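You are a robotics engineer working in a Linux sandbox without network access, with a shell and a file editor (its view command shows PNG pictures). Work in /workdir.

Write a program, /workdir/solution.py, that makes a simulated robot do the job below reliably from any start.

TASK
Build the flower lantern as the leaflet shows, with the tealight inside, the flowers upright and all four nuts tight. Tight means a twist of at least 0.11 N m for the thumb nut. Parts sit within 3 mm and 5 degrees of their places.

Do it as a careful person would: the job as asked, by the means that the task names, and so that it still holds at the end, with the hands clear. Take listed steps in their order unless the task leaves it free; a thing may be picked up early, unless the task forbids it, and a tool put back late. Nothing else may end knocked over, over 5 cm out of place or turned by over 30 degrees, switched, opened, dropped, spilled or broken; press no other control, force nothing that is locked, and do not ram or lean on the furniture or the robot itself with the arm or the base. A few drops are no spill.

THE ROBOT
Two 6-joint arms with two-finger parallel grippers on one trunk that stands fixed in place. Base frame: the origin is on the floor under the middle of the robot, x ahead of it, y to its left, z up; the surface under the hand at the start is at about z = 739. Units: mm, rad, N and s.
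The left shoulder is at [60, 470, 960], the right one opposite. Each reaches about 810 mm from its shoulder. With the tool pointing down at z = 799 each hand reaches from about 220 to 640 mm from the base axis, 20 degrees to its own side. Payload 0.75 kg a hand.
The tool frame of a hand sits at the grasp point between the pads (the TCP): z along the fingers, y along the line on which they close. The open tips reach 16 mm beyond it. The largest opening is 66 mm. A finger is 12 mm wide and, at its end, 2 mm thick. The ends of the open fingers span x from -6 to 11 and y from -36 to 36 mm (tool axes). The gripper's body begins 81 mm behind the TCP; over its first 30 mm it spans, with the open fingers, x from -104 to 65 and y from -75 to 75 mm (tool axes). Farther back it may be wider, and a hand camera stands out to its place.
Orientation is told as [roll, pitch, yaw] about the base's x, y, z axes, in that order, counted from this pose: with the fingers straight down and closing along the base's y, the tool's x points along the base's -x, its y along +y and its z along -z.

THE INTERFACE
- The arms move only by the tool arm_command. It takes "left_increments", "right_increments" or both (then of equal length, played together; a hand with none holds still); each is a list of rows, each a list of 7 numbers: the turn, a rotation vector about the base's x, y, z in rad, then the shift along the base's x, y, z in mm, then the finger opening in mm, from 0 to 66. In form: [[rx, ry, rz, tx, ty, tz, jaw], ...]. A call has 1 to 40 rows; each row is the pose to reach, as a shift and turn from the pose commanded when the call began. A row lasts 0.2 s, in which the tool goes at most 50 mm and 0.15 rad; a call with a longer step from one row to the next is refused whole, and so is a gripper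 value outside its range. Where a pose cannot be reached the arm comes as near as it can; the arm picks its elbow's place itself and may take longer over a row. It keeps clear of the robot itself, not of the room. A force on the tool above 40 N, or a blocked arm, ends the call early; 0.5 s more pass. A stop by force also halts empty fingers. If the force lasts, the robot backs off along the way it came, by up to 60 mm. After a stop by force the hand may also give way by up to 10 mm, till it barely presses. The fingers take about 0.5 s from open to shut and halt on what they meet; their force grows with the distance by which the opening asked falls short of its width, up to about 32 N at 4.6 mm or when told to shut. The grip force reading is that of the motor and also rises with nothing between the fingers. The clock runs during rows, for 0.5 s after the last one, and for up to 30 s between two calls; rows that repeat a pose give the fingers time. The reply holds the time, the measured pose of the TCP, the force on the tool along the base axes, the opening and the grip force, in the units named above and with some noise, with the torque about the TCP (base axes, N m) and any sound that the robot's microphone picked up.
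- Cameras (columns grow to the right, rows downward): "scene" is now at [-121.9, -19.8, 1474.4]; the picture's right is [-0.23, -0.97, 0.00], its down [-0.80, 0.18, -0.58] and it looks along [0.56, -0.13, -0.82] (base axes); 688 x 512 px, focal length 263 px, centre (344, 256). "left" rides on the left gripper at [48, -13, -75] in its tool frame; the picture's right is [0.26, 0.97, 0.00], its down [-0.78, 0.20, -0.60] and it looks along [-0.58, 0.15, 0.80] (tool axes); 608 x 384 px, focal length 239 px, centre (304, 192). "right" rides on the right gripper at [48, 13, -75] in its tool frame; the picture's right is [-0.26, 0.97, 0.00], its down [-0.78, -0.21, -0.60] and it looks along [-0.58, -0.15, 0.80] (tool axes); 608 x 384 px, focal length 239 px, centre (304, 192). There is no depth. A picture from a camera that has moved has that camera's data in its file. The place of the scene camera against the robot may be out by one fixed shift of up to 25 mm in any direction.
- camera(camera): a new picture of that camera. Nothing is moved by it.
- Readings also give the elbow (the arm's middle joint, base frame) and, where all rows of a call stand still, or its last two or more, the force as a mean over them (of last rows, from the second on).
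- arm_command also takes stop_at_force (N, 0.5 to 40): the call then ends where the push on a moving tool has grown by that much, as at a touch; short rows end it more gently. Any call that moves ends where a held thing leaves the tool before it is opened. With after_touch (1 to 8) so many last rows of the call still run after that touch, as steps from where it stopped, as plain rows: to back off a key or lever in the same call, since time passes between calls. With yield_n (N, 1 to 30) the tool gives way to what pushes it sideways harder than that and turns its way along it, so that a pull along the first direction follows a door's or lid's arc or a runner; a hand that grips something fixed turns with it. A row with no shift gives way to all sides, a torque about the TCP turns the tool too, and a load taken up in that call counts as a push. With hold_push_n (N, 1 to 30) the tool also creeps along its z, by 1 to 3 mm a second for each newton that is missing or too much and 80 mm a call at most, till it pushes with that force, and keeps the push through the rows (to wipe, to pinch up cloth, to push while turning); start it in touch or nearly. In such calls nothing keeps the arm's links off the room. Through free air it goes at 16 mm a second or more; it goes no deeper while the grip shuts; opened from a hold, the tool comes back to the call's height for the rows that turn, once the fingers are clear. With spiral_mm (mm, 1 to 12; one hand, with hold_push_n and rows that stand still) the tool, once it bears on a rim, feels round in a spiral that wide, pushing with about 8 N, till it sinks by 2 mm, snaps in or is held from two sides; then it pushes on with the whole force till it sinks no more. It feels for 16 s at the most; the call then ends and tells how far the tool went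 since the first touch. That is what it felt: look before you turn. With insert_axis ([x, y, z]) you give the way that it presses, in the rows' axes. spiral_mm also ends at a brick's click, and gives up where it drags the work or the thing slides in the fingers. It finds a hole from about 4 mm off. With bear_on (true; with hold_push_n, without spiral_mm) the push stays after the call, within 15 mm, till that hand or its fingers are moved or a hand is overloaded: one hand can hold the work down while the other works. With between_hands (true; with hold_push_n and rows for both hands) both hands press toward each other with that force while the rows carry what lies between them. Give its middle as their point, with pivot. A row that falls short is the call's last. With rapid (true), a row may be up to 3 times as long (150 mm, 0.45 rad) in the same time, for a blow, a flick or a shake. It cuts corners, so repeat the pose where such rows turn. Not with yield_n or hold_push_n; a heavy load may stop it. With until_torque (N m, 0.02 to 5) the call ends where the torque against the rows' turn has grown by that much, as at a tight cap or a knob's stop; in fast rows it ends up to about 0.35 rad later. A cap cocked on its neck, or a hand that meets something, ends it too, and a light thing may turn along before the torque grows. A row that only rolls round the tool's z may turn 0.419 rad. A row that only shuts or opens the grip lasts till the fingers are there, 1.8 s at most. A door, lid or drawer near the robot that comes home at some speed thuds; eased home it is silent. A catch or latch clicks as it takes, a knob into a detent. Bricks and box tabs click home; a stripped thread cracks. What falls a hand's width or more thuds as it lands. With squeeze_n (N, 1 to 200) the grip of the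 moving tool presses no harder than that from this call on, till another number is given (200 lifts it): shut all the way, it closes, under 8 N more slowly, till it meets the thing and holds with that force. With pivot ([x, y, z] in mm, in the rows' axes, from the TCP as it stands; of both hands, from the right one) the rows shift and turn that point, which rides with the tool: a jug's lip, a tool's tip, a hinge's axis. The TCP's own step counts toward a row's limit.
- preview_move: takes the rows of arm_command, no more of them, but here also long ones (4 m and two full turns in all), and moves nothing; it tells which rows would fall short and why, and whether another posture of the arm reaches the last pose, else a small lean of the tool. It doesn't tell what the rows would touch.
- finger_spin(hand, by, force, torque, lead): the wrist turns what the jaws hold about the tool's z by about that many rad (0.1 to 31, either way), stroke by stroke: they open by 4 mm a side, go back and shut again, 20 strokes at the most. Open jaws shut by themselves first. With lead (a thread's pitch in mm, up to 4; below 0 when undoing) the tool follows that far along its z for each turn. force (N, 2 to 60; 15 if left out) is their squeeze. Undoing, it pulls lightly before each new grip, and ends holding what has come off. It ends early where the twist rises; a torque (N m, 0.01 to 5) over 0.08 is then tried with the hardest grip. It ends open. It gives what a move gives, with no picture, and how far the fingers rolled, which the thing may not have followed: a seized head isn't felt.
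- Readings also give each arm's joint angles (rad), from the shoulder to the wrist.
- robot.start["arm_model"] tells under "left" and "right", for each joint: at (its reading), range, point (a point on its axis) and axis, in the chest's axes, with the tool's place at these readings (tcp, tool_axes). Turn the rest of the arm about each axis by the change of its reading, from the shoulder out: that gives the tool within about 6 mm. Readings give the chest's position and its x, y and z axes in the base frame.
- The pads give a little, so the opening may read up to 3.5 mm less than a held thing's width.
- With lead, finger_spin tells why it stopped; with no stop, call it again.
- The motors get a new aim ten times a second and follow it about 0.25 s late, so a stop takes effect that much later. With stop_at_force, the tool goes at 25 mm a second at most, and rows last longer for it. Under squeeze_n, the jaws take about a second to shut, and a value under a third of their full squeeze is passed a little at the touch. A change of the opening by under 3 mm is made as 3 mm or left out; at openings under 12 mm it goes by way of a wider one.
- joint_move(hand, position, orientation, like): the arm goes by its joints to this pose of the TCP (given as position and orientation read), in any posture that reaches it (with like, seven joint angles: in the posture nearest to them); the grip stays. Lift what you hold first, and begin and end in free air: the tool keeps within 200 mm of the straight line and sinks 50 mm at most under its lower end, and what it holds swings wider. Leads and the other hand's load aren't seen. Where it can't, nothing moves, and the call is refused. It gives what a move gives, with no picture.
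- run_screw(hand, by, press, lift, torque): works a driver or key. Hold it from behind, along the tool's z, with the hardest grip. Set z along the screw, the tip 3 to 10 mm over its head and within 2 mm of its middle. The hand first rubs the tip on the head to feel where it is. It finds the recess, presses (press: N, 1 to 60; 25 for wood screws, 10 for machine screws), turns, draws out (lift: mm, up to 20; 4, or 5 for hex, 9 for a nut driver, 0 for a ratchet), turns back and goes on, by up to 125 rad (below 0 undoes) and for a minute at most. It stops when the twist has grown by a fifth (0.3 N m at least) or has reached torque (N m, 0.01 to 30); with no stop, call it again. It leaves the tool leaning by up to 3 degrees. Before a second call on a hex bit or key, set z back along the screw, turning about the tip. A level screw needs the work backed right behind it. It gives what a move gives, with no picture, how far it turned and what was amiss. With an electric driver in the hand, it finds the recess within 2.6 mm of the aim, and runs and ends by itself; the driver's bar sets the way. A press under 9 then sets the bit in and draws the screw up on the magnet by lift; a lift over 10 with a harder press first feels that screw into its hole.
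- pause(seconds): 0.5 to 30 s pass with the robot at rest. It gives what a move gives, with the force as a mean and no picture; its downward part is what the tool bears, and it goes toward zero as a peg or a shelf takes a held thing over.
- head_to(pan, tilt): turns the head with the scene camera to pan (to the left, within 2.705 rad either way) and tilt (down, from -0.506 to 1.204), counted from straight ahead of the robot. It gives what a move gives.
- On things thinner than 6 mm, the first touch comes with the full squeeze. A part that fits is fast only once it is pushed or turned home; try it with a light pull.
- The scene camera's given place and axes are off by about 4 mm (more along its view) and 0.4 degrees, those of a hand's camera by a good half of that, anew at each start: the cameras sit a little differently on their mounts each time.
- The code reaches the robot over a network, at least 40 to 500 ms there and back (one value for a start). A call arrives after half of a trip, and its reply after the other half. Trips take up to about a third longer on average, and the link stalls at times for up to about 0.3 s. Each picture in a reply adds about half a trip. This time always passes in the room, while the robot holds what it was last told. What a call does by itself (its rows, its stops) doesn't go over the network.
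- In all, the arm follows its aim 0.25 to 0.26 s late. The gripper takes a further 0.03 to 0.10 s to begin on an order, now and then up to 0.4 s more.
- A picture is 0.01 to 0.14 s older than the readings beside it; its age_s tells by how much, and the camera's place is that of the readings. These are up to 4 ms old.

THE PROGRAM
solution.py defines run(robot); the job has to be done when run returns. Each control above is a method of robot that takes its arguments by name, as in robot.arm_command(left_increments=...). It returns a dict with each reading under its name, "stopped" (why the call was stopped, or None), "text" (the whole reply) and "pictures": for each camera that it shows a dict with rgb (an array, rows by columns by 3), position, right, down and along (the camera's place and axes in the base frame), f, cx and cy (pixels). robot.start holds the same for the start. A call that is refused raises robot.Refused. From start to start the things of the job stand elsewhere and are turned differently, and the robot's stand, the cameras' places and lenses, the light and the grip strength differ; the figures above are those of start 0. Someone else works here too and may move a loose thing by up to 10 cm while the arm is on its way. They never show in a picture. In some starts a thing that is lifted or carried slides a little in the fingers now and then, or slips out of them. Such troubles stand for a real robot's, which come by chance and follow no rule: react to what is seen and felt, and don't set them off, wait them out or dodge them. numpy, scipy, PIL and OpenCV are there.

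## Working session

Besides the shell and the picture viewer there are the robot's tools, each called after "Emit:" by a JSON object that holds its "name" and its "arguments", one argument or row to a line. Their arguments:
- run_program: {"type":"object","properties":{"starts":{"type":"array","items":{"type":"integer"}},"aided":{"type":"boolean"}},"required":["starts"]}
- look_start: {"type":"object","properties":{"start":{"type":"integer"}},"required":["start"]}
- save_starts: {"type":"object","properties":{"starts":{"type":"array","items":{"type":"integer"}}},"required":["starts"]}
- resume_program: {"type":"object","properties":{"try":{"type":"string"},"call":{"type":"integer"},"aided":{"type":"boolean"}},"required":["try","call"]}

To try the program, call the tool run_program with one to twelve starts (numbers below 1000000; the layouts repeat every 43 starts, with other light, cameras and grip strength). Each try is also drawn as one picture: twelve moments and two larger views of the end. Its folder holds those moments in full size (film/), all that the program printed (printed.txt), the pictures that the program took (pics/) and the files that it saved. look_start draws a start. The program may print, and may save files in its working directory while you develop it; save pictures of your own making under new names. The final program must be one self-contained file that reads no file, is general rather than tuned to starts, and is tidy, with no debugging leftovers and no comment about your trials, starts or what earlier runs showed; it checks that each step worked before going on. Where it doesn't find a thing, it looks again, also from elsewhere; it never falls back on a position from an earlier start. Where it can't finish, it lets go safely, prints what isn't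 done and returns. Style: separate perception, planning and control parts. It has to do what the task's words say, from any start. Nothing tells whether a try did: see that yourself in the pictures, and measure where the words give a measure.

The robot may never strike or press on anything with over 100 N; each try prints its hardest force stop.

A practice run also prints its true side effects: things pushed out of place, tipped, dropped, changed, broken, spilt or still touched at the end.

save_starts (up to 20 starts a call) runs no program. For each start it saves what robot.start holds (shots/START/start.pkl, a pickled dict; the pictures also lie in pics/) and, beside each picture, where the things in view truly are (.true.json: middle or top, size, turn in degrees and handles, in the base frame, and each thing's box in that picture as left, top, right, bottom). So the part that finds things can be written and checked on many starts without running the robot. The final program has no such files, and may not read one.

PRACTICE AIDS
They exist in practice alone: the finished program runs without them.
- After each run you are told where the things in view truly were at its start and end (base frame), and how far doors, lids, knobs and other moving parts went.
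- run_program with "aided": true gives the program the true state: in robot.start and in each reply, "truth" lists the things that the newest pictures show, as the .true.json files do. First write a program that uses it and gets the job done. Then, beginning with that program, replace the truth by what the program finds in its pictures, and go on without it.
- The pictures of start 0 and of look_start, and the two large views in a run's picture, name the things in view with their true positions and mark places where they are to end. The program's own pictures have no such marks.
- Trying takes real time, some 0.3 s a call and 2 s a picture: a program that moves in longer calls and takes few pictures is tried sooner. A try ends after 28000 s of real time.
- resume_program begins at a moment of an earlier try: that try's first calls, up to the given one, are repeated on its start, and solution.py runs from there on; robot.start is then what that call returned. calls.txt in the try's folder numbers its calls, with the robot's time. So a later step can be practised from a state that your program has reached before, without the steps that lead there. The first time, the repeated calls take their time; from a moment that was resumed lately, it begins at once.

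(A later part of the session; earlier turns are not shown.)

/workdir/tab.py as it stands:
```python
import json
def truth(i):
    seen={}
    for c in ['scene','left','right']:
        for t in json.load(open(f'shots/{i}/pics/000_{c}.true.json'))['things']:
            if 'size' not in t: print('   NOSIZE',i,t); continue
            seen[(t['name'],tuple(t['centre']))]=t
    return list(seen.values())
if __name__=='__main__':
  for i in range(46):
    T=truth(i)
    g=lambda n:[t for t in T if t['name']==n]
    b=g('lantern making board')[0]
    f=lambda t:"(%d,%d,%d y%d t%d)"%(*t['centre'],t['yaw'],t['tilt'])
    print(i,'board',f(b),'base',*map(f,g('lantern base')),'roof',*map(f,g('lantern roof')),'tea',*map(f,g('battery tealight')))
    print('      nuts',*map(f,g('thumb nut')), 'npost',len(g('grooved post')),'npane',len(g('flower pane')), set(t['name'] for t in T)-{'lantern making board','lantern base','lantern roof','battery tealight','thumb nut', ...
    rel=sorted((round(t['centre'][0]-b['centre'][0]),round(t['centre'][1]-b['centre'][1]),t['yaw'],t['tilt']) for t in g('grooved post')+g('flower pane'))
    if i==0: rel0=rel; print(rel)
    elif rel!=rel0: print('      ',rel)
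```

```bash
cd /workdir; sed -i "s/    b=g('lantern making board')\[0\]/    if not g('lantern making board'): print(i,'NO BOARD',[(t['name'],t['centre']) for t in T]); continue\n    b=g('lantern making board')[0]/" tab.py; sed -i "s/print('   NOSIZE',i,t); //" tab.py; python3 tab.py | tail -n +18
```

```text
8 NO BOARD [('lantern base', [525.0, 80.0, 810.0]), ('battery tealight', [615.0, 177.0, 769.0]), ('lantern roof', [381.0, 320.0, 771.0]), ('grooved post', [575.0, 355.0, 796.0]), ('flower pane', [545.0, -40.0, 793.0]), ('grooved post', [575.0, 283.0, 796.0]), ('flower pane', [545.0, -96.0, 793.0]), ('grooved post', [500.0, 355.0, 796.0]), ('flower pane', [545.0, -152.0, 793.0]), ('grooved post', [500.0, 283.0, 796.0]), ('flower pane', [545.0, -208.0, 793.0]), ('thumb nut', [635.0, 127.0, 752.0]), ('thumb nut', [397.0, 64.0, 756.0]), ('thumb nut', [456.0, -142.0, 756.0]), ('thumb nut', [380.0, -230.0, 756.0])]
9 board (475,-20,752 y-90 t0) base (525,-20,810 y-90 t0) roof (391,191,771 y33 t0) tea (605,105,769 y139 t0)
      nuts (315,-81,745 y81 t0) (330,-31,756 y-60 t0) (400,-313,756 y-123 t0) (466,-279,756 y46 t0) npost 4 npane 4 set()
10 board (475,80,752 y-90 t0) base (510,63,810 y89 t0) roof (382,294,771 y12 t0) tea (342,77,768 y84 t0)
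      nuts (316,147,750 y103 t43) (367,17,756 y-121 t0) (462,-145,756 y31 t0) (346,-189,756 y113 t0) npost 4 npane 4 set()
11 board (475,-70,752 y-90 t0) base (525,-70,810 y-90 t0) roof (395,116,771 y-133 t0) tea (634,245,767 y-130 t29)
      nuts (476,-167,756 y-72 t0) (372,-121,756 y118 t0) (474,-355,756 y-71 t0) (380,-369,756 y-109 t0) npost 4 npane 4 set()
12 board (475,30,752 y-90 t0) base (451,27,810 y-168 t0) roof (356,266,771 y-158 t0) tea (464,-83,769 y122 t0)
      nuts (313,-301,748 y-63 t90) (548,-36,756 y161 t0) (461,-177,756 y104 t0) (390,-169,756 y24 t0) npost 4 npane 4 set()
13 board (525,-70,752 y-90 t0) base (575,-70,810 y-90 t0) roof (421,90,771 y39 t0) tea (508,-190,769 y84 t0)
      nuts (452,-221,756 y-117 t0) (398,-94,756 y-129 t0) (441,-380,756 y27 t0) (492,-267,756 y-62 t0) npost 4 npane 4 set()
14 board (425,30,752 y-90 t0) base (369,18,809 y33 t0) roof (341,337,771 y95 t0) tea (460,180,769 y-175 t0)
      nuts (565,28,757 y-111 t0) (338,-299,750 y-114 t46) (404,-236,756 y-102 t0) (303,-221,756 y69 t0) npost 4 npane 4 set()
15 board (375,-70,752 y-90 t0) base (425,-70,810 y-90 t0) roof (273,-29,771 y-131 t0) tea (506,79,769 y-147 t0)
      nuts (420,-409,748 y-155 t90) (239,-244,756 y103 t0) (252,-346,756 y-75 t0) (514,-271,757 y-83 t0) npost 4 npane 4 set()
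16 board (425,30,752 y-90 t0) base (357,-24,809 y-75 t0) roof (350,180,771 y-90 t0) tea (322,282,768 y83 t0)
      nuts (331,80,756 y38 t0) (280,76,756 y56 t0) (303,-284,756 y61 t0) (344,-204,756 y38 t0) npost 4 npane 4 set()
17 board (475,-20,752 y-90 t0) base (494,-40,810 y-70 t0) roof (412,267,771 y171 t0) tea (516,126,769 y5 t0)
      nuts (364,-129,756 y-15 t0) (316,-311,750 y97 t38) (356,-323,756 y-2 t0) (471,-288,756 y-91 t0) npost 4 npane 4 set()
18 board (425,30,752 y-90 t0) base (475,30,810 y-90 t0) roof (347,211,771 y-113 t0) tea (568,189,769 y95 t0)
      nuts (388,-86,756 y41 t0) (279,-271,756 y44 t0) (444,-173,756 y177 t0) (405,-273,756 y176 t0) npost 4 npane 4 set()
19 board (425,-70,752 y-90 t0) base (435,-98,810 y179 t0) roof (293,-178,771 y-170 t0) tea (388,198,768 y161 t0)
      nuts (559,-6,757 y129 t0) (486,79,756 y68 t0) (392,-313,756 y-157 t0) (355,-368,756 y-16 t0) npost 4 npane 4 set()
20 board (425,-20,752 y-90 t0) base (427,-33,810 y-129 t0) roof (294,160,771 y-87 t0) tea (351,282,768 y-36 t0)
      nuts (266,-45,750 y-141 t47) (439,132,756 y-132 t0) (322,-223,756 y135 t0) (407,-257,756 y82 t0) npost 4 npane 4 set()
21 board (375,-20,752 y-90 t0) base (425,-20,810 y-90 t0) roof (304,191,771 y70 t0) tea (377,-171,769 y89 t0)
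      nuts (260,-81,756 y-100 t0) (271,-29,756 y-114 t0) (254,-234,756 y-100 t0) (332,-316,756 y-80 t0) npost 4 npane 4 set()
22 board (425,-70,752 y-90 t0) base (475,-70,810 y-90 t0) roof (314,27,771 y4 t0) tea (409,71,769 y84 t0)
      nuts (293,-367,756 y55 t0) (306,-250,756 y87 t0) (422,-309,756 y108 t0) (374,-367,756 y-166 t0) npost 4 npane 4 set()
23 board (375,-20,752 y-90 t0) base (425,-20,810 y-90 t0) roof (305,281,771 y19 t0) tea (540,-110,765 y-177 t19)
      nuts (217,-113,750 y86 t43) (380,-118,756 y48 t0) (538,-252,751 y-89 t90) (538,-297,751 y-84 t90) npost 4 npane 4 set()
24 board (425,30,752 y-90 t0) base (460,-2,810 y-14 t0) roof (342,288,771 y-73 t0) tea (587,189,766 y38 t22)
      nuts (329,22,756 y-105 t0) (573,-37,757 y-54 t0) (425,-247,756 y-17 t0) (605,-272,747 y111 t180) npost 4 npane 4 set()
25 board (475,80,752 y-90 t0) base (526,44,810 y7 t0) roof (406,280,771 y-82 t0) tea (337,112,768 y-56 t0)
      nuts (340,-116,756 y32 t0) (364,-14,756 y-17 t0) (607,-218,757 y-135 t0) (351,-210,756 y-1 t0) npost 4 npane 4 set()
26 board (425,30,752 y-90 t0) base (475,30,810 y-90 t0) roof (353,200,771 y-90 t0) tea (330,9,768 y-120 t0)
      nuts (290,-256,756 y-63 t0) (452,-300,750 y-147 t42) (302,-209,756 y127 t0) npost 4 npane 4 {'grey silicone mat'}
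27 board (425,30,752 y-90 t0) base (475,30,810 y-90 t0) roof (307,291,771 y-116 t0) tea (546,184,769 y-118 t0)
      nuts (454,-61,756 y111 t0) (332,12,756 y-172 t0) (400,-187,756 y-166 t0) (314,-167,756 y-50 t0) npost 4 npane 4 set()
28 NO BOARD [('lantern base', [525.0, 30.0, 810.0]), ('battery tealight', [634.0, -105.0, 767.0]), ('lantern roof', [359.0, 224.0, 771.0]), ('grooved post', [575.0, 305.0, 796.0]), ('flower pane', [545.0, -90.0, 793.0]), ('grooved post', [575.0, 233.0, 796.0]), ('flower pane', [545.0, -146.0, 793.0]), ('grooved post', [500.0, 305.0, 796.0]), ('flower pane', [545.0, -202.0, 793.0]), ('grooved post', [500.0, 233.0, 796.0]), ('flower pane', [545.0, -258.0, 793.0]), ('thumb nut', [362.0, -16.0, 756.0]), ('thumb nut', [611.0, 66.0, 757.0]), ('thumb nut', [477.0, -284.0, 756.0]), ('thumb nut', [362.0, -269.0, 756.0])]
29 board (475,80,752 y-90 t0) base (525,80,810 y-90 t0) roof (349,136,771 y112 t0) tea (311,-27,764 y84 t24)
      nuts (385,17,756 y-63 t0) (375,-81,756 y-100 t0) (465,-119,756 y164 t0) (409,-154,756 y149 t0) npost 4 npane 4 set()
30 board (475,-20,752 y-90 t0) base (469,-30,810 y-97 t0) roof (358,199,771 y147 t0) tea (333,-80,768 y141 t0)
      nuts (603,-157,757 y105 t0) (316,-144,750 y-97 t47) (404,-259,756 y57 t0) (447,-219,756 y-145 t0) npost 4 npane 4 set()
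31 board (475,-70,752 y-90 t0) base (503,-81,810 y109 t0) roof (382,123,771 y41 t0) tea (337,-60,768 y11 t0)
      nuts (621,-196,757 y126 t0) (400,-170,756 y38 t0) (355,-377,756 y121 t0) (481,-308,756 y174 t0) npost 4 npane 4 set()
32 board (425,-20,752 y-90 t0) base (475,-20,810 y-90 t0) roof (316,-46,771 y81 t0) tea (399,149,768 y-156 t0)
      nuts (422,-183,756 y73 t0) (312,-176,756 y83 t0) (350,-230,756 y-90 t0) (315,-315,756 y-170 t0) npost 4 npane 4 set()
33 board (375,-20,752 y-90 t0) base (358,-49,810 y-165 t0) roof (300,182,771 y145 t0) tea (422,107,769 y22 t0)
      nuts (520,35,757 y156 t0) (368,-177,756 y97 t0) (335,-278,756 y-122 t0) (274,-281,756 y-117 t0) npost 4 npane 4 set()
34 board (475,-20,752 y-90 t0) base (525,-20,810 y-90 t0) roof (390,43,771 y-2 t0) tea (621,146,769 y-79 t0)
      nuts (353,193,756 y162 t0) (500,102,756 y49 t0) (470,-331,756 y9 t0) (414,-318,756 y-57 t0) npost 4 npane 4 set()
35 board (425,30,752 y-90 t0) base (478,129,810 y-106 t0) roof (304,78,771 y-172 t0) tea (585,-48,766 y75 t28)
      nuts (455,-60,756 y-18 t0) (399,-124,756 y-111 t0) (379,-203,756 y149 t0) (325,-217,756 y9 t0) npost 4 npane 4 set()
36 board (475,-20,752 y-90 t0) base (525,-20,810 y-90 t0) roof (394,96,771 y180 t0) tea (307,-65,763 y-43 t19)
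      nuts (621,-174,757 y-99 t0) (332,-170,756 y170 t0) (407,-322,756 y-116 t0) (619,-253,757 y-23 t0) npost 4 npane 4 set()
37 NO BOARD [('lantern base', [502.0, 82.0, 810.0]), ('battery tealight', [379.0, 205.0, 768.0]), ('lantern roof', [377.0, 360.0, 771.0]), ('grooved post', [575.0, 355.0, 796.0]), ('flower pane', [545.0, -40.0, 793.0]), ('grooved post', [575.0, 283.0, 796.0]), ('flower pane', [545.0, -96.0, 793.0]), ('grooved post', [500.0, 355.0, 796.0]), ('flower pane', [545.0, -152.0, 793.0]), ('grooved post', [500.0, 283.0, 796.0]), ('flower pane', [545.0, -208.0, 793.0]), ('thumb nut', [317.0, -40.0, 750.0]), ('thumb nut', [363.0, 14.0, 756.0]), ('thumb nut', [464.0, -193.0, 756.0]), ('thumb nut', [462.0, -129.0, 756.0])]
38 board (425,-70,752 y-90 t0) base (446,-92,810 y-169 t0) roof (293,118,771 y96 t0) tea (501,22,769 y33 t0)
      nuts (284,-208,756 y14 t0) (299,-91,756 y50 t0) (415,-329,756 y176 t0) (295,-306,756 y-72 t0) npost 4 npane 4 set()
39 board (375,-20,752 y-90 t0) base (425,-20,810 y-90 t0) roof (308,255,771 y74 t0) tea (209,-99,763 y-145 t22)
      nuts (393,102,756 y-82 t0) (295,-215,756 y-171 t0) (280,-254,756 y-72 t0) (386,-246,756 y-169 t0) npost 4 npane 4 set()
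40 board (425,30,752 y-90 t0) base (475,30,810 y-90 t0) roof (325,274,771 y159 t0) tea (542,364,764 y35 t28)
      nuts (281,-308,748 y22 t90) (332,72,756 y69 t0) (406,-203,756 y-76 t0) (349,-175,756 y-142 t0) npost 4 npane 4 set()
41 board (425,30,752 y-90 t0) base (475,30,810 y-90 t0) roof (310,162,771 y12 t0) tea (584,49,767 y63 t29)
      nuts (301,-52,756 y83 t0) (301,-162,756 y-144 t0) (351,-277,756 y-44 t0) (399,-176,756 y-13 t0) npost 4 npane 4 set()
42 board (475,-70,752 y-90 t0) base (513,-101,810 y-80 t0) roof (350,-1,771 y87 t0) tea (432,234,768 y136 t0)
      nuts (495,76,756 y152 t0) (539,75,756 y71 t0) (480,-268,756 y117 t0) (447,-328,756 y-109 t0) npost 4 npane 4 set()
43 board (375,-120,752 y-90 t0) base (366,-72,810 y-86 t0) roof (274,129,771 y-47 t0) tea (210,-55,763 y157 t22)
      nuts (362,-312,756 y-13 t0) (512,-44,757 y56 t0) (337,-397,756 y170 t0) (272,-432,756 y-141 t0) npost 4 npane 4 set()
44 board (475,-20,752 y-90 t0) base (424,1,809 y-133 t0) roof (401,273,771 y151 t0) tea (635,153,766 y-50 t28)
      nuts (353,161,756 y-117 t0) (541,123,756 y-85 t0) (440,-226,756 y60 t0) (467,-296,756 y-21 t0) npost 4 npane 4 set()
45 board (425,-20,752 y-90 t0) base (462,-32,810 y71 t0) roof (318,189,771 y-40 t0) tea (588,-161,765 y-146 t21)
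      nuts (415,-188,756 y-148 t0) (320,-173,756 y-105 t0) (556,-232,757 y78 t0) (330,-323,756 y103 t0) npost 4 npane 4 set()
```

View /workdir/shots/8/pics/000_scene.png

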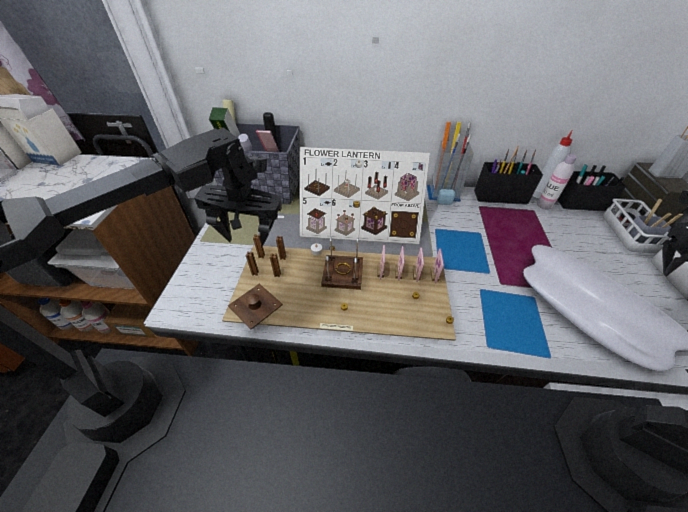

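```bash
cd /workdir; cat > solution.py <<'E'
import numpy as np, os, sys, time, pickle
from scipy.spatial.transform import Rotation as Rot
D0=np.diag([-1.,1,-1])
def rpy2R(o): return Rot.from_euler('xyz',o).as_matrix()@D0
class Arm:
    def __init__(s,robot,side):
        s.r=robot; s.side=side; s.last=robot.start
        s.p=np.array(robot.start[side+'_position']); s.R=rpy2R(robot.start[side+'_orientation']); s.jaw=66
    def move(s,p,rpy,jaw=None,**kw):
        R=rpy2R(rpy); p=np.array(p,float)
        if jaw is not None: s.jaw=jaw
        dv=Rot.from_matrix(R@s.R.T).as_rotvec(); dp=p-s.p
        n=int(max(1,np.ceil(np.linalg.norm(dp)/30),np.ceil(np.linalg.norm(dv)/0.12)))
        rows=[list(dv*k/n)+list(dp*k/n)+[s.jaw] for k in range(1,n+1)]
        rows+=[rows[-1]]*2
        t=time.time()
        r=s.r.arm_command(**{s.side+'_increments':[[float(v) for v in x] for x in rows]},**kw)
        s.p=p; s.R=R; s.last=r
        print('move',s.side,p,rpy,'->',r[s.side+'_position'],r[s.side+'_orientation'],r[s.side+'_ft_force'],r['stopped'],list(r.get('pictures',{})),time.time()-t)
        return r
def run(robot):
    print(os.getcwd(),os.listdir('.'),os.path.exists('/workdir/tab.py'),sys.version, os.cpu_count())
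    print([m for m in dir(robot) if not m.startswith('_')])
    L=Arm(robot,'left'); R=Arm(robot,'right')
    r=L.move([330,380,1014],[0,0,0]); print(r['text']); print(r.keys())
    def pic(c):
        t=time.time(); r=robot.camera(camera=c); print('pic',c,time.time()-t); return r
    R.move([560,0,980],[0,-0.5,0.26]); r=pic('right'); print(r['text']); print(r.keys())
    R.move([640,-50,930],[0,-0.6,0.26]); pic('right')
    R.move([640,50,930],[0,-0.6,0.26]); pic('right')
    R.move([650,50,870],[0,-0.6,0.26]); pic('right')
    R.move([650,-50,870],[0,-0.6,0.26]); pic('right')
    R.move([650,-50,930],[0,-0.6,0.26])
    R.move([500,-20,920],[0,0,0]); pic('right')
    R.move([470,-20,900],[0,0,0]); pic('right')
    R.move([470,-170,900],[0,0,0]); pic('right')
    R.move([545,-140,870],[0,0,0]); pic('right')
    R.move([545,-140,900],[0,0,0])
    R.move([545,-100,900],[0,0,-1.2]); pic('right')
    R.move([400,-313,900],[0,0,0])
    R.move([400,-313,790],[0,0,0]); pic('right')
    R.move([400,-313,950],[0,0,0])
    L.move([500,183,950],[0,0,0]);
    L.move([500,183,875],[0,0,0]); pic('left')
    L.move([391,191,900],[0,0,0]); 
    L.move([391,191,830],[0,0,0]); pic('left')
    L.move([391,191,920],[0,0,0]); 
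    L.move([605,105,920],[0,0,0]); 
    L.move([605,105,820],[0,0,0]); pic('left')
    L.move([605,105,920],[0,0,0]); 
E
```

```text
(no output)
```

Emit:
{"name": "run_program", "arguments": {
  "starts": [9],
  "aided": true
}}

```text
start 9: the program ran to its end; ended at 46 s after 38 calls; force stops 0; side effects: none; picture: runs/005_start9/film.png
truly, at the start (base frame, mm): lantern base middle [525.0, -20.0, 810.0], turned -90.0 degrees; battery tealight middle [605.0, 105.0, 769.0], turned 139.0 degrees; lantern roof middle [391.0, 191.0, 771.0], turned 33.0 degrees; grooved post middle [575.0, 255.0, 796.0], turned -90.0 degrees; flower pane middle [545.0, -140.0, 793.0], turned 0.0 degrees; grooved post middle [575.0, 183.0, 796.0], turned -90.0 degrees; flower pane middle [545.0, -196.0, 793.0], turned 0.0 degrees; grooved post middle [500.0, 255.0, 796.0], turned -90.0 degrees; flower pane middle [545.0, -252.0, 793.0], turned 0.0 degrees; grooved post middle [500.0, 183.0, 796.0], turned -90.0 degrees; flower pane middle [545.0, -308.0, 793.0], turned 0.0 degrees; thumb nut middle [315.0, -81.0, 745.0], turned 81.0 degrees; thumb nut middle [330.0, -31.0, 756.0], turned -60.0 degrees; thumb nut middle [400.0, -313.0, 756.0], turned -123.0 degrees; thumb nut middle [466.0, -279.0, 756.0], turned 46.0 degrees; lantern making board middle [475.0, -20.0, 752.0], turned -90.0 degrees
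truly, at the end (base frame, mm): lantern base middle [544.0, -47.0, 810.0], turned -112.0 degrees; battery tealight middle [605.0, 105.0, 769.0], turned 139.0 degrees; lantern roof middle [391.0, 191.0, 771.0], turned 33.0 degrees; grooved post middle [575.0, 255.0, 796.0], turned -90.0 degrees; flower pane middle [545.0, -140.0, 793.0], turned 0.0 degrees; grooved post middle [575.0, 183.0, 796.0], turned -90.0 degrees; flower pane middle [545.0, -196.0, 793.0], turned 0.0 degrees; grooved post middle [500.0, 255.0, 796.0], turned -90.0 degrees; flower pane middle [545.0, -252.0, 793.0], turned 0.0 degrees; grooved post middle [500.0, 183.0, 796.0], turned -90.0 degrees; flower pane middle [545.0, -308.0, 793.0], turned 0.0 degrees; thumb nut middle [315.0, -81.0, 745.0], turned 81.0 degrees; thumb nut middle [330.0, -31.0, 756.0], turned -60.0 degrees; thumb nut middle [400.0, -313.0, 756.0], turned -123.0 degrees; thumb nut middle [466.0, -279.0, 756.0], turned 46.0 degrees; grey silicone mat middle [578.0, -3.0, 741.0], turned 180.0 degrees
47
move right [500. -20. 920.] [0, 0, 0] -> [443.6, -134.6, 922.6] [-0.038, 0.14, -0.063] [-1.2, -0.8, -2.7] None [] 1.4843876361846924
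pic right 0.6303038597106934
move right [470. -20. 900.] [0, 0, 0] -> [413.9, -131.5, 903.5] [-0.038, 0.138, -0.063] [7.9, 7.0, 0.7] None [] 0.8571116924285889
pic right 0.5214695930480957
move right [ 470. -170.  900.] [0, 0, 0] -> [412.1, -279.8, 911.4] [-0.022, 0.14, -0.065] [6.9, 3.9, -1.0] None [] 1.218740463256836
pic right 0.5885055065155029
move right [ 545. -140.  870.] [0, 0, 0] -> [485.2, -249.9, 889.3] [-0.011, 0.121, -0.063] [-8.4, -2.9, -0.9] None [] 0.9481377601623535
pic right 0.46611714363098145
move right [ 545. -140.  900.] [0, 0, 0] -> [485.0, -250.6, 906.3] [-0.024, 0.145, -0.061] [-4.1, -1.5, -1.7] None [] 0.7091083526611328
move right [ 545. -100.  900.] [0, 0, -1.2] -> [488.2, -212.2, 903.7] [-0.049, 0.096, -1.26] [8.2, 5.4, -0.4] None [] 1.7547950744628906
pic right 0.6909222602844238
move right [ 400. -313.  900.] [0, 0, 0] -> [344.3, -420.5, 918.5] [-0.011, 0.133, -0.063] [6.5, 1.1, -0.8] None [] 1.7983205318450928
move right [ 400. -313.  790.] [0, 0, 0] -> [344.9, -423.3, 815.7] [-0.007, 0.107, -0.059] [0.9, 0.5, 3.5] None [] 1.0237035751342773
pic right 0.44892382621765137
move right [ 400. -313.  950.] [0, 0, 0] -> [342.9, -423.4, 965.4] [-0.01, 0.147, -0.055] [-1.2, 0.8, -4.3] None [] 1.3265206813812256
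move left [500. 183. 950.] [0, 0, 0] -> [498.3, 186.1, 950.9] [-0.005, 0.002, 0.0] [-7.4, 6.0, -1.7] None [] 1.812347173690796
move left [500. 183. 875.] [0, 0, 0] -> [499.8, 184.7, 878.8] [-0.007, -0.002, 0.0] [1.5, 0.6, 1.9] None [] 0.8941679000854492
pic left 0.4404268264770508
move left [391. 191. 900.] [0, 0, 0] -> [388.2, 194.5, 890.8] [0.014, 0.021, 0.002] [5.6, -4.0, -0.7] None [] 1.1132757663726807
move left [391. 191. 830.] [0, 0, 0] -> [389.6, 191.8, 836.9] [-0.01, -0.009, 0.002] [0.6, 1.2, 2.7] None [] 1.1577012538909912
pic left 0.4916870594024658
move left [391. 191. 920.] [0, 0, 0] -> [387.6, 193.0, 907.5] [0.016, 0.021, 0.002] [0.7, 0.1, -3.4] None [] 0.9656617641448975
move left [605. 105. 920.] [0, 0, 0] -> [536.8, 130.7, 918.6] [-0.005, -0.002, 0.002] [-4.8, 3.8, -0.6] None [] 1.2296974658966064
move left [605. 105. 820.] [0, 0, 0] -> [536.4, 133.4, 810.8] [0.005, 0.01, 0.002] [5.3, -4.6, 0.5] None [] 1.3780250549316406
pic left 0.525238037109375
move left [605. 105. 920.] [0, 0, 0] -> [537.5, 133.0, 918.3] [-0.003, -0.002, 0.0] [-5.4, 4.8, -0.5] None [] 1.1608965396881104
```

```bash
cd /workdir/runs/005_start9; ls . pics film; cat printed.txt | head -120; cat calls.txt | head -20
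```

```text
.:
calls.txt
film
film.png
pics
printed.txt
solution.py

film:
00_0s.png
01_6s.png
02_6s.png
03_12s.png
04_18s.png
05_24s.png
06_24s.png
07_31s.png
08_37s.png
09_42s.png
10_42s.png
11_46s.png

pics:
000_left.json
000_left.png
000_right.json
000_right.png
000_scene.json
000_scene.png
003_right.json
003_right.png
006_right.json
006_right.png
008_right.json
008_right.png
010_right.json
010_right.png
012_right.json
012_right.png
016_right.json
016_right.png
018_right.json
018_right.png
021_right.json
021_right.png
023_right.json
023_right.png
027_right.json
027_right.png
030_right.json
030_right.png
035_left.json
035_left.png
039_left.json
039_left.png
044_left.json
044_left.png
/workdir/runs/005_start9 ['.link', 'solution.py', 'printed.txt', 'pics'] True 3.13.15 (main, Aug  5 2026, 12:25:43) [GCC 15.3.0] 2
['Refused', 'start']
move left [ 330.  380. 1014.] [0, 0, 0] -> [330.5, 380.7, 1014.2] [0.002, 0.017, -0.001] [4.1, -2.4, 1.2] None [] 1.25288724899292
t: 2.2
left_position: [330.5, 380.7, 1014.2]
left_orientation: [0.002, 0.017, -0.001]
left_ft_force: [4.1, -2.4, 1.2]
left_mean force: [4.34, -1.46, 1.22]
left_torque: [0.05, 0.07, -0.02]
left_grip_width: 66.1
left_grasp_force: 0.1
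left_joint angles: [0.318, -0.22, 0.0, 1.965, 0.003, 1.414, 0.314]
left_elbow: [53.0, 472.0, 1266.1]
right_position: [333.0, -121.4, 1054.7]
right_orientation: [-0.012, 0.005, 0.0]
right_ft_force: [0.1, 0.4, 1.1]
right_mean force: [0.66, 1.2, 0.87]
right_torque: [-0.08, 0.07, -0.02]
right_grip_width: 66.1
right_grasp_force: 0.0
right_joint angles: [0.908, 0.304, 0.0, 1.18, -0.002, 1.67, 0.906]
right_elbow: [150.0, -354.1, 1228.1]
left joints allow a turn about the tool's z of: [3.316, -2.618]
chest position: [0.0, 0.1, 960.0]
chest axes: [[1.0, 0.0, 0.0], [0.0, 1.0, 0.0], [0.0, 0.0, 1.0]]
head pan, tilt: [0.161, 0.733]
dict_keys(['stopped', 'text', 't', 'left_position', 'left_orientation', 'left_ft_force', 'left_mean force', 'left_torque', 'left_grip_width', 'left_grasp_force', 'left_joint angles', 'left_elbow', 'right_position', 'right_orientation', 'right_ft_force', 'right_mean force', 'right_torque', 'right_grip_width', 'right_grasp_force', 'right_joint angles', 'right_elbow', "left joints allow a turn about the tool's z of", 'chest position', 'chest axes', 'head pan, tilt', 'truth', 'pictures'])
move right [560.   0. 980.] [0, -0.5, 0.26] -> [502.1, -31.0, 992.2] [0.01, -0.361, 0.201] [-3.6, -3.3, -0.2] None [] 1.2226698398590088
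pic right 0.4562227725982666
taken
dict_keys(['stopped', 'text', 'taken', 'truth', 'pictures'])
move right [640. -50. 930.] [0, -0.6, 0.26] -> [582.0, -79.7, 941.8] [0.021, -0.468, 0.194] [-9.6, -7.3, -2.1] None [] 1.027266502380371
pic right 0.5367875099182129
move right [640.  50. 930.] [0, -0.6, 0.26] -> [584.1, -61.3, 941.4] [0.017, -0.468, 0.194] [-4.1, -3.6, -0.6] None [] 0.5433006286621094
pic right 0.3581821918487549
move right [650.  50. 870.] [0, -0.6, 0.26] -> [590.2, -60.9, 883.0] [0.019, -0.468, 0.202] [-10.0, -8.3, -0.3] None [] 1.0268816947937012
pic right 0.5025248527526855
move right [650. -50. 870.] [0, -0.6, 0.26] -> [590.4, -163.0, 864.1] [0.01, -0.445, 0.203] [8.4, 5.3, -0.4] None [] 3.30045747756958
pic right 0.5011320114135742
move right [650. -50. 930.] [0, -0.6, 0.26] -> [590.8, -162.5, 919.2] [0.009, -0.439, 0.202] [-1.1, -0.8, -3.8] None [] 0.8444652557373047
move right [500. -20. 920.] [0, 0, 0] -> [443.6, -134.6, 922.6] [-0.038, 0.14, -0.063] [-1.2, -0.8, -2.7] None [] 1.4843876361846924
pic right 0.6303038597106934
move right [470. -20. 900.] [0, 0, 0] -> [413.9, -131.5, 903.5] [-0.038, 0.138, -0.063] [7.9, 7.0, 0.7] None [] 0.8571116924285889
pic right 0.5214695930480957
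move right [ 470. -170.  900.] [0, 0, 0] -> [412.1, -279.8, 911.4] [-0.022, 0.14, -0.065] [6.9, 3.9, -1.0] None [] 1.218740463256836
pic right 0.5885055065155029
move right [ 545. -140.  870.] [0, 0, 0] -> [485.2, -249.9, 889.3] [-0.011, 0.121, -0.063] [-8.4, -2.9, -0.9] None [] 0.9481377601623535
pic right 0.46611714363098145
move right [ 545. -140.  900.] [0, 0, 0] -> [485.0, -250.6, 906.3] [-0.024, 0.145, -0.061] [-4.1, -1.5, -1.7] None [] 0.7091083526611328
move right [ 545. -100.  900.] [0, 0, -1.2] -> [488.2, -212.2, 903.7] [-0.049, 0.096, -1.26] [8.2, 5.4, -0.4] None [] 1.7547950744628906
pic right 0.6909222602844238
move right [ 400. -313.  900.] [0, 0, 0] -> [344.3, -420.5, 918.5] [-0.011, 0.133, -0.063] [6.5, 1.1, -0.8] None [] 1.7983205318450928
move right [ 400. -313.  790.] [0, 0, 0] -> [344.9, -423.3, 815.7] [-0.007, 0.107, -0.059] [0.9, 0.5, 3.5] None [] 1.0237035751342773
pic right 0.44892382621765137
move right [ 400. -313.  950.] [0, 0, 0] -> [342.9, -423.4, 965.4] [-0.01, 0.147, -0.055] [-1.2, 0.8, -4.3] None [] 1.3265206813812256
move left [500. 183. 950.] [0, 0, 0] -> [498.3, 186.1, 950.9] [-0.005, 0.002, 0.0] [-7.4, 6.0, -1.7] None [] 1.812347173690796
move left [500. 183. 875.] [0, 0, 0] -> [499.8, 184.7, 878.8] [-0.007, -0.002, 0.0] [1.5, 0.6, 1.9] None [] 0.8941679000854492
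pic left 0.4404268264770508
move left [391. 191. 900.] [0, 0, 0] -> [388.2, 194.5, 890.8] [0.014, 0.021, 0.002] [5.6, -4.0, -0.7] None [] 1.1132757663726807
move left [391. 191. 830.] [0, 0, 0] -> [389.6, 191.8, 836.9] [-0.01, -0.009, 0.002] [0.6, 1.2, 2.7] None [] 1.1577012538909912
pic left 0.4916870594024658
move left [391. 191. 920.] [0, 0, 0] -> [387.6, 193.0, 907.5] [0.016, 0.021, 0.002] [0.7, 0.1, -3.4] None [] 0.9656617641448975
move left [605. 105. 920.] [0, 0, 0] -> [536.8, 130.7, 918.6] [-0.005, -0.002, 0.002] [-4.8, 3.8, -0.6] None [] 1.2296974658966064
move left [605. 105. 820.] [0, 0, 0] -> [536.4, 133.4, 810.8] [0.005, 0.01, 0.002] [5.3, -4.6, 0.5] None [] 1.3780250549316406
pic left 0.525238037109375
move left [605. 105. 920.] [0, 0, 0] -> [537.5, 133.0, 918.3] [-0.003, -0.002, 0.0] [-5.4, 4.8, -0.5] None [] 1.1608965396881104
1 2.2 s arm_command
2 4.2 s arm_command
3 4.2 s camera
4 6.0 s arm_command
5 6.1 s camera
6 6.9 s arm_command
7 7.0 s camera
8 8.6 s arm_command
9 8.7 s camera
10 10.5 s arm_command
11 10.6 s camera
12 12.0 s arm_command
13 14.2 s arm_command
14 14.2 s camera
15 15.6 s arm_command
16 15.7 s camera
17 17.7 s arm_command
18 17.8 s camera
19 19.4 s arm_command
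20 19.5 s camera
```

View /workdir/runs/005_start9/film.png

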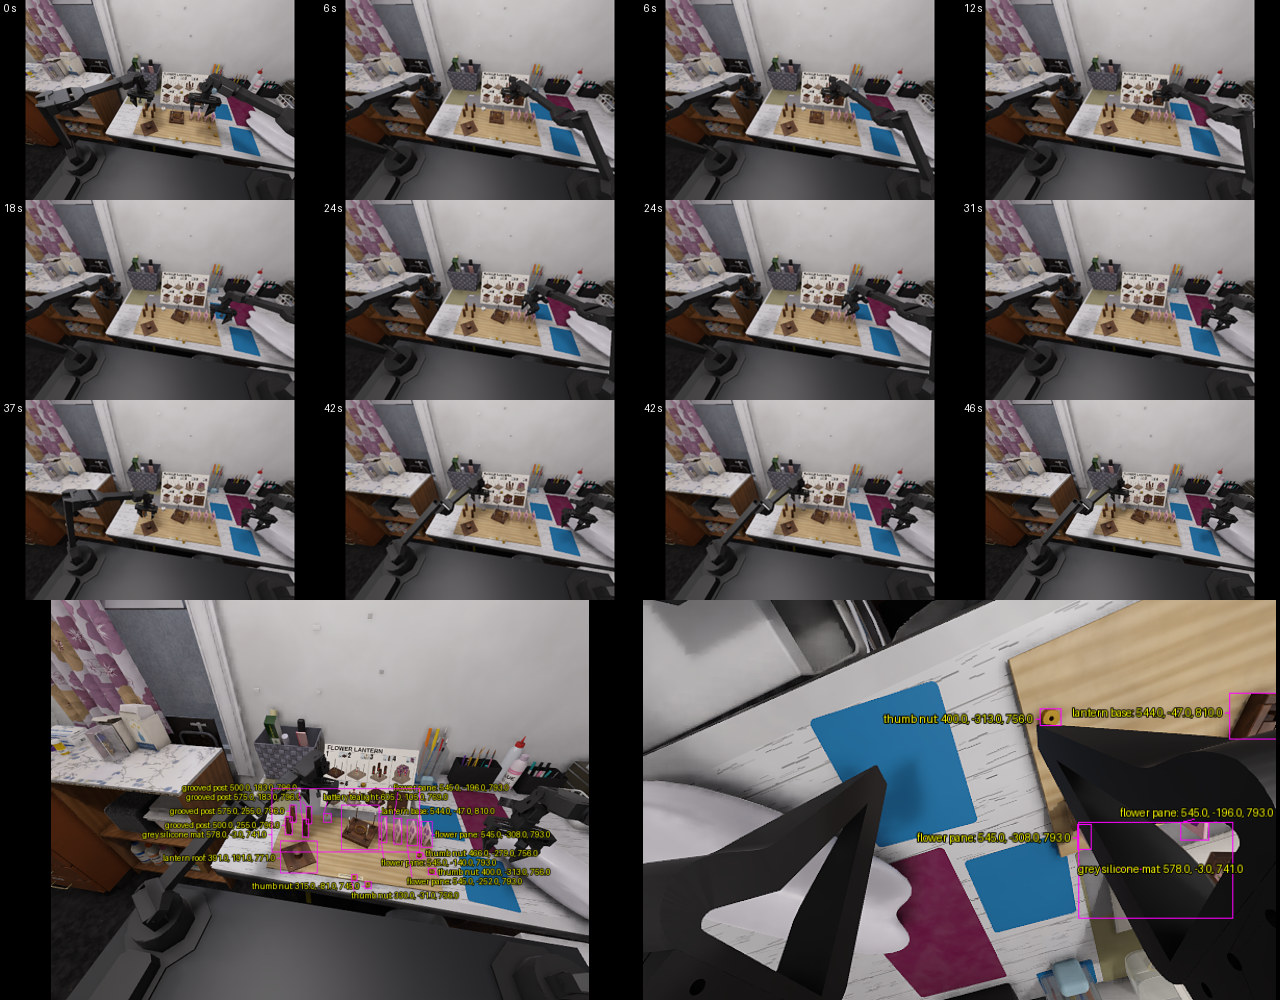

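```bash
cd /workdir; cat > mont.py <<'E'
import sys,cv2,numpy as np
def mont(files,out,cols=2,scale=1.0,rot=False):
    ims=[]
    for f in files:
        im=cv2.imread(f) if isinstance(f,str) else f
        if rot: im=cv2.rotate(im,cv2.ROTATE_180)
        im=cv2.resize(im,None,fx=scale,fy=scale,interpolation=cv2.INTER_CUBIC)
        if isinstance(f,str): cv2.putText(im,f.split('/')[-1],(4,14),0,0.5,(0,255,255),1)
        ims.append(im)
    h=max(i.shape[0] for i in ims); w=max(i.shape[1] for i in ims)
    rows=(len(ims)+cols-1)//cols
    M=np.zeros((rows*h,cols*w,3),np.uint8)
    for k,i in enumerate(ims): M[k//cols*h:k//cols*h+i.shape[0],k%cols*w:k%cols*w+i.shape[1]]=i
    cv2.imwrite(out,M)
if __name__=='__main__':
    mont(sys.argv[4:],sys.argv[1],int(sys.argv[2]),abs(float(sys.argv[3])),float(sys.argv[3])<0)
E
cd runs/005_start9/pics; python3 /workdir/mont.py /tmp/a.png 2 -1.3 003_right.png 006_right.png 010_right.png 012_right.png;  python3 /workdir/mont.py /tmp/b.png 2 1.3 016_right.png 021_right.png 023_right.png 035_left.png 039_left.png 044_left.png
```

```text
(no output)
```

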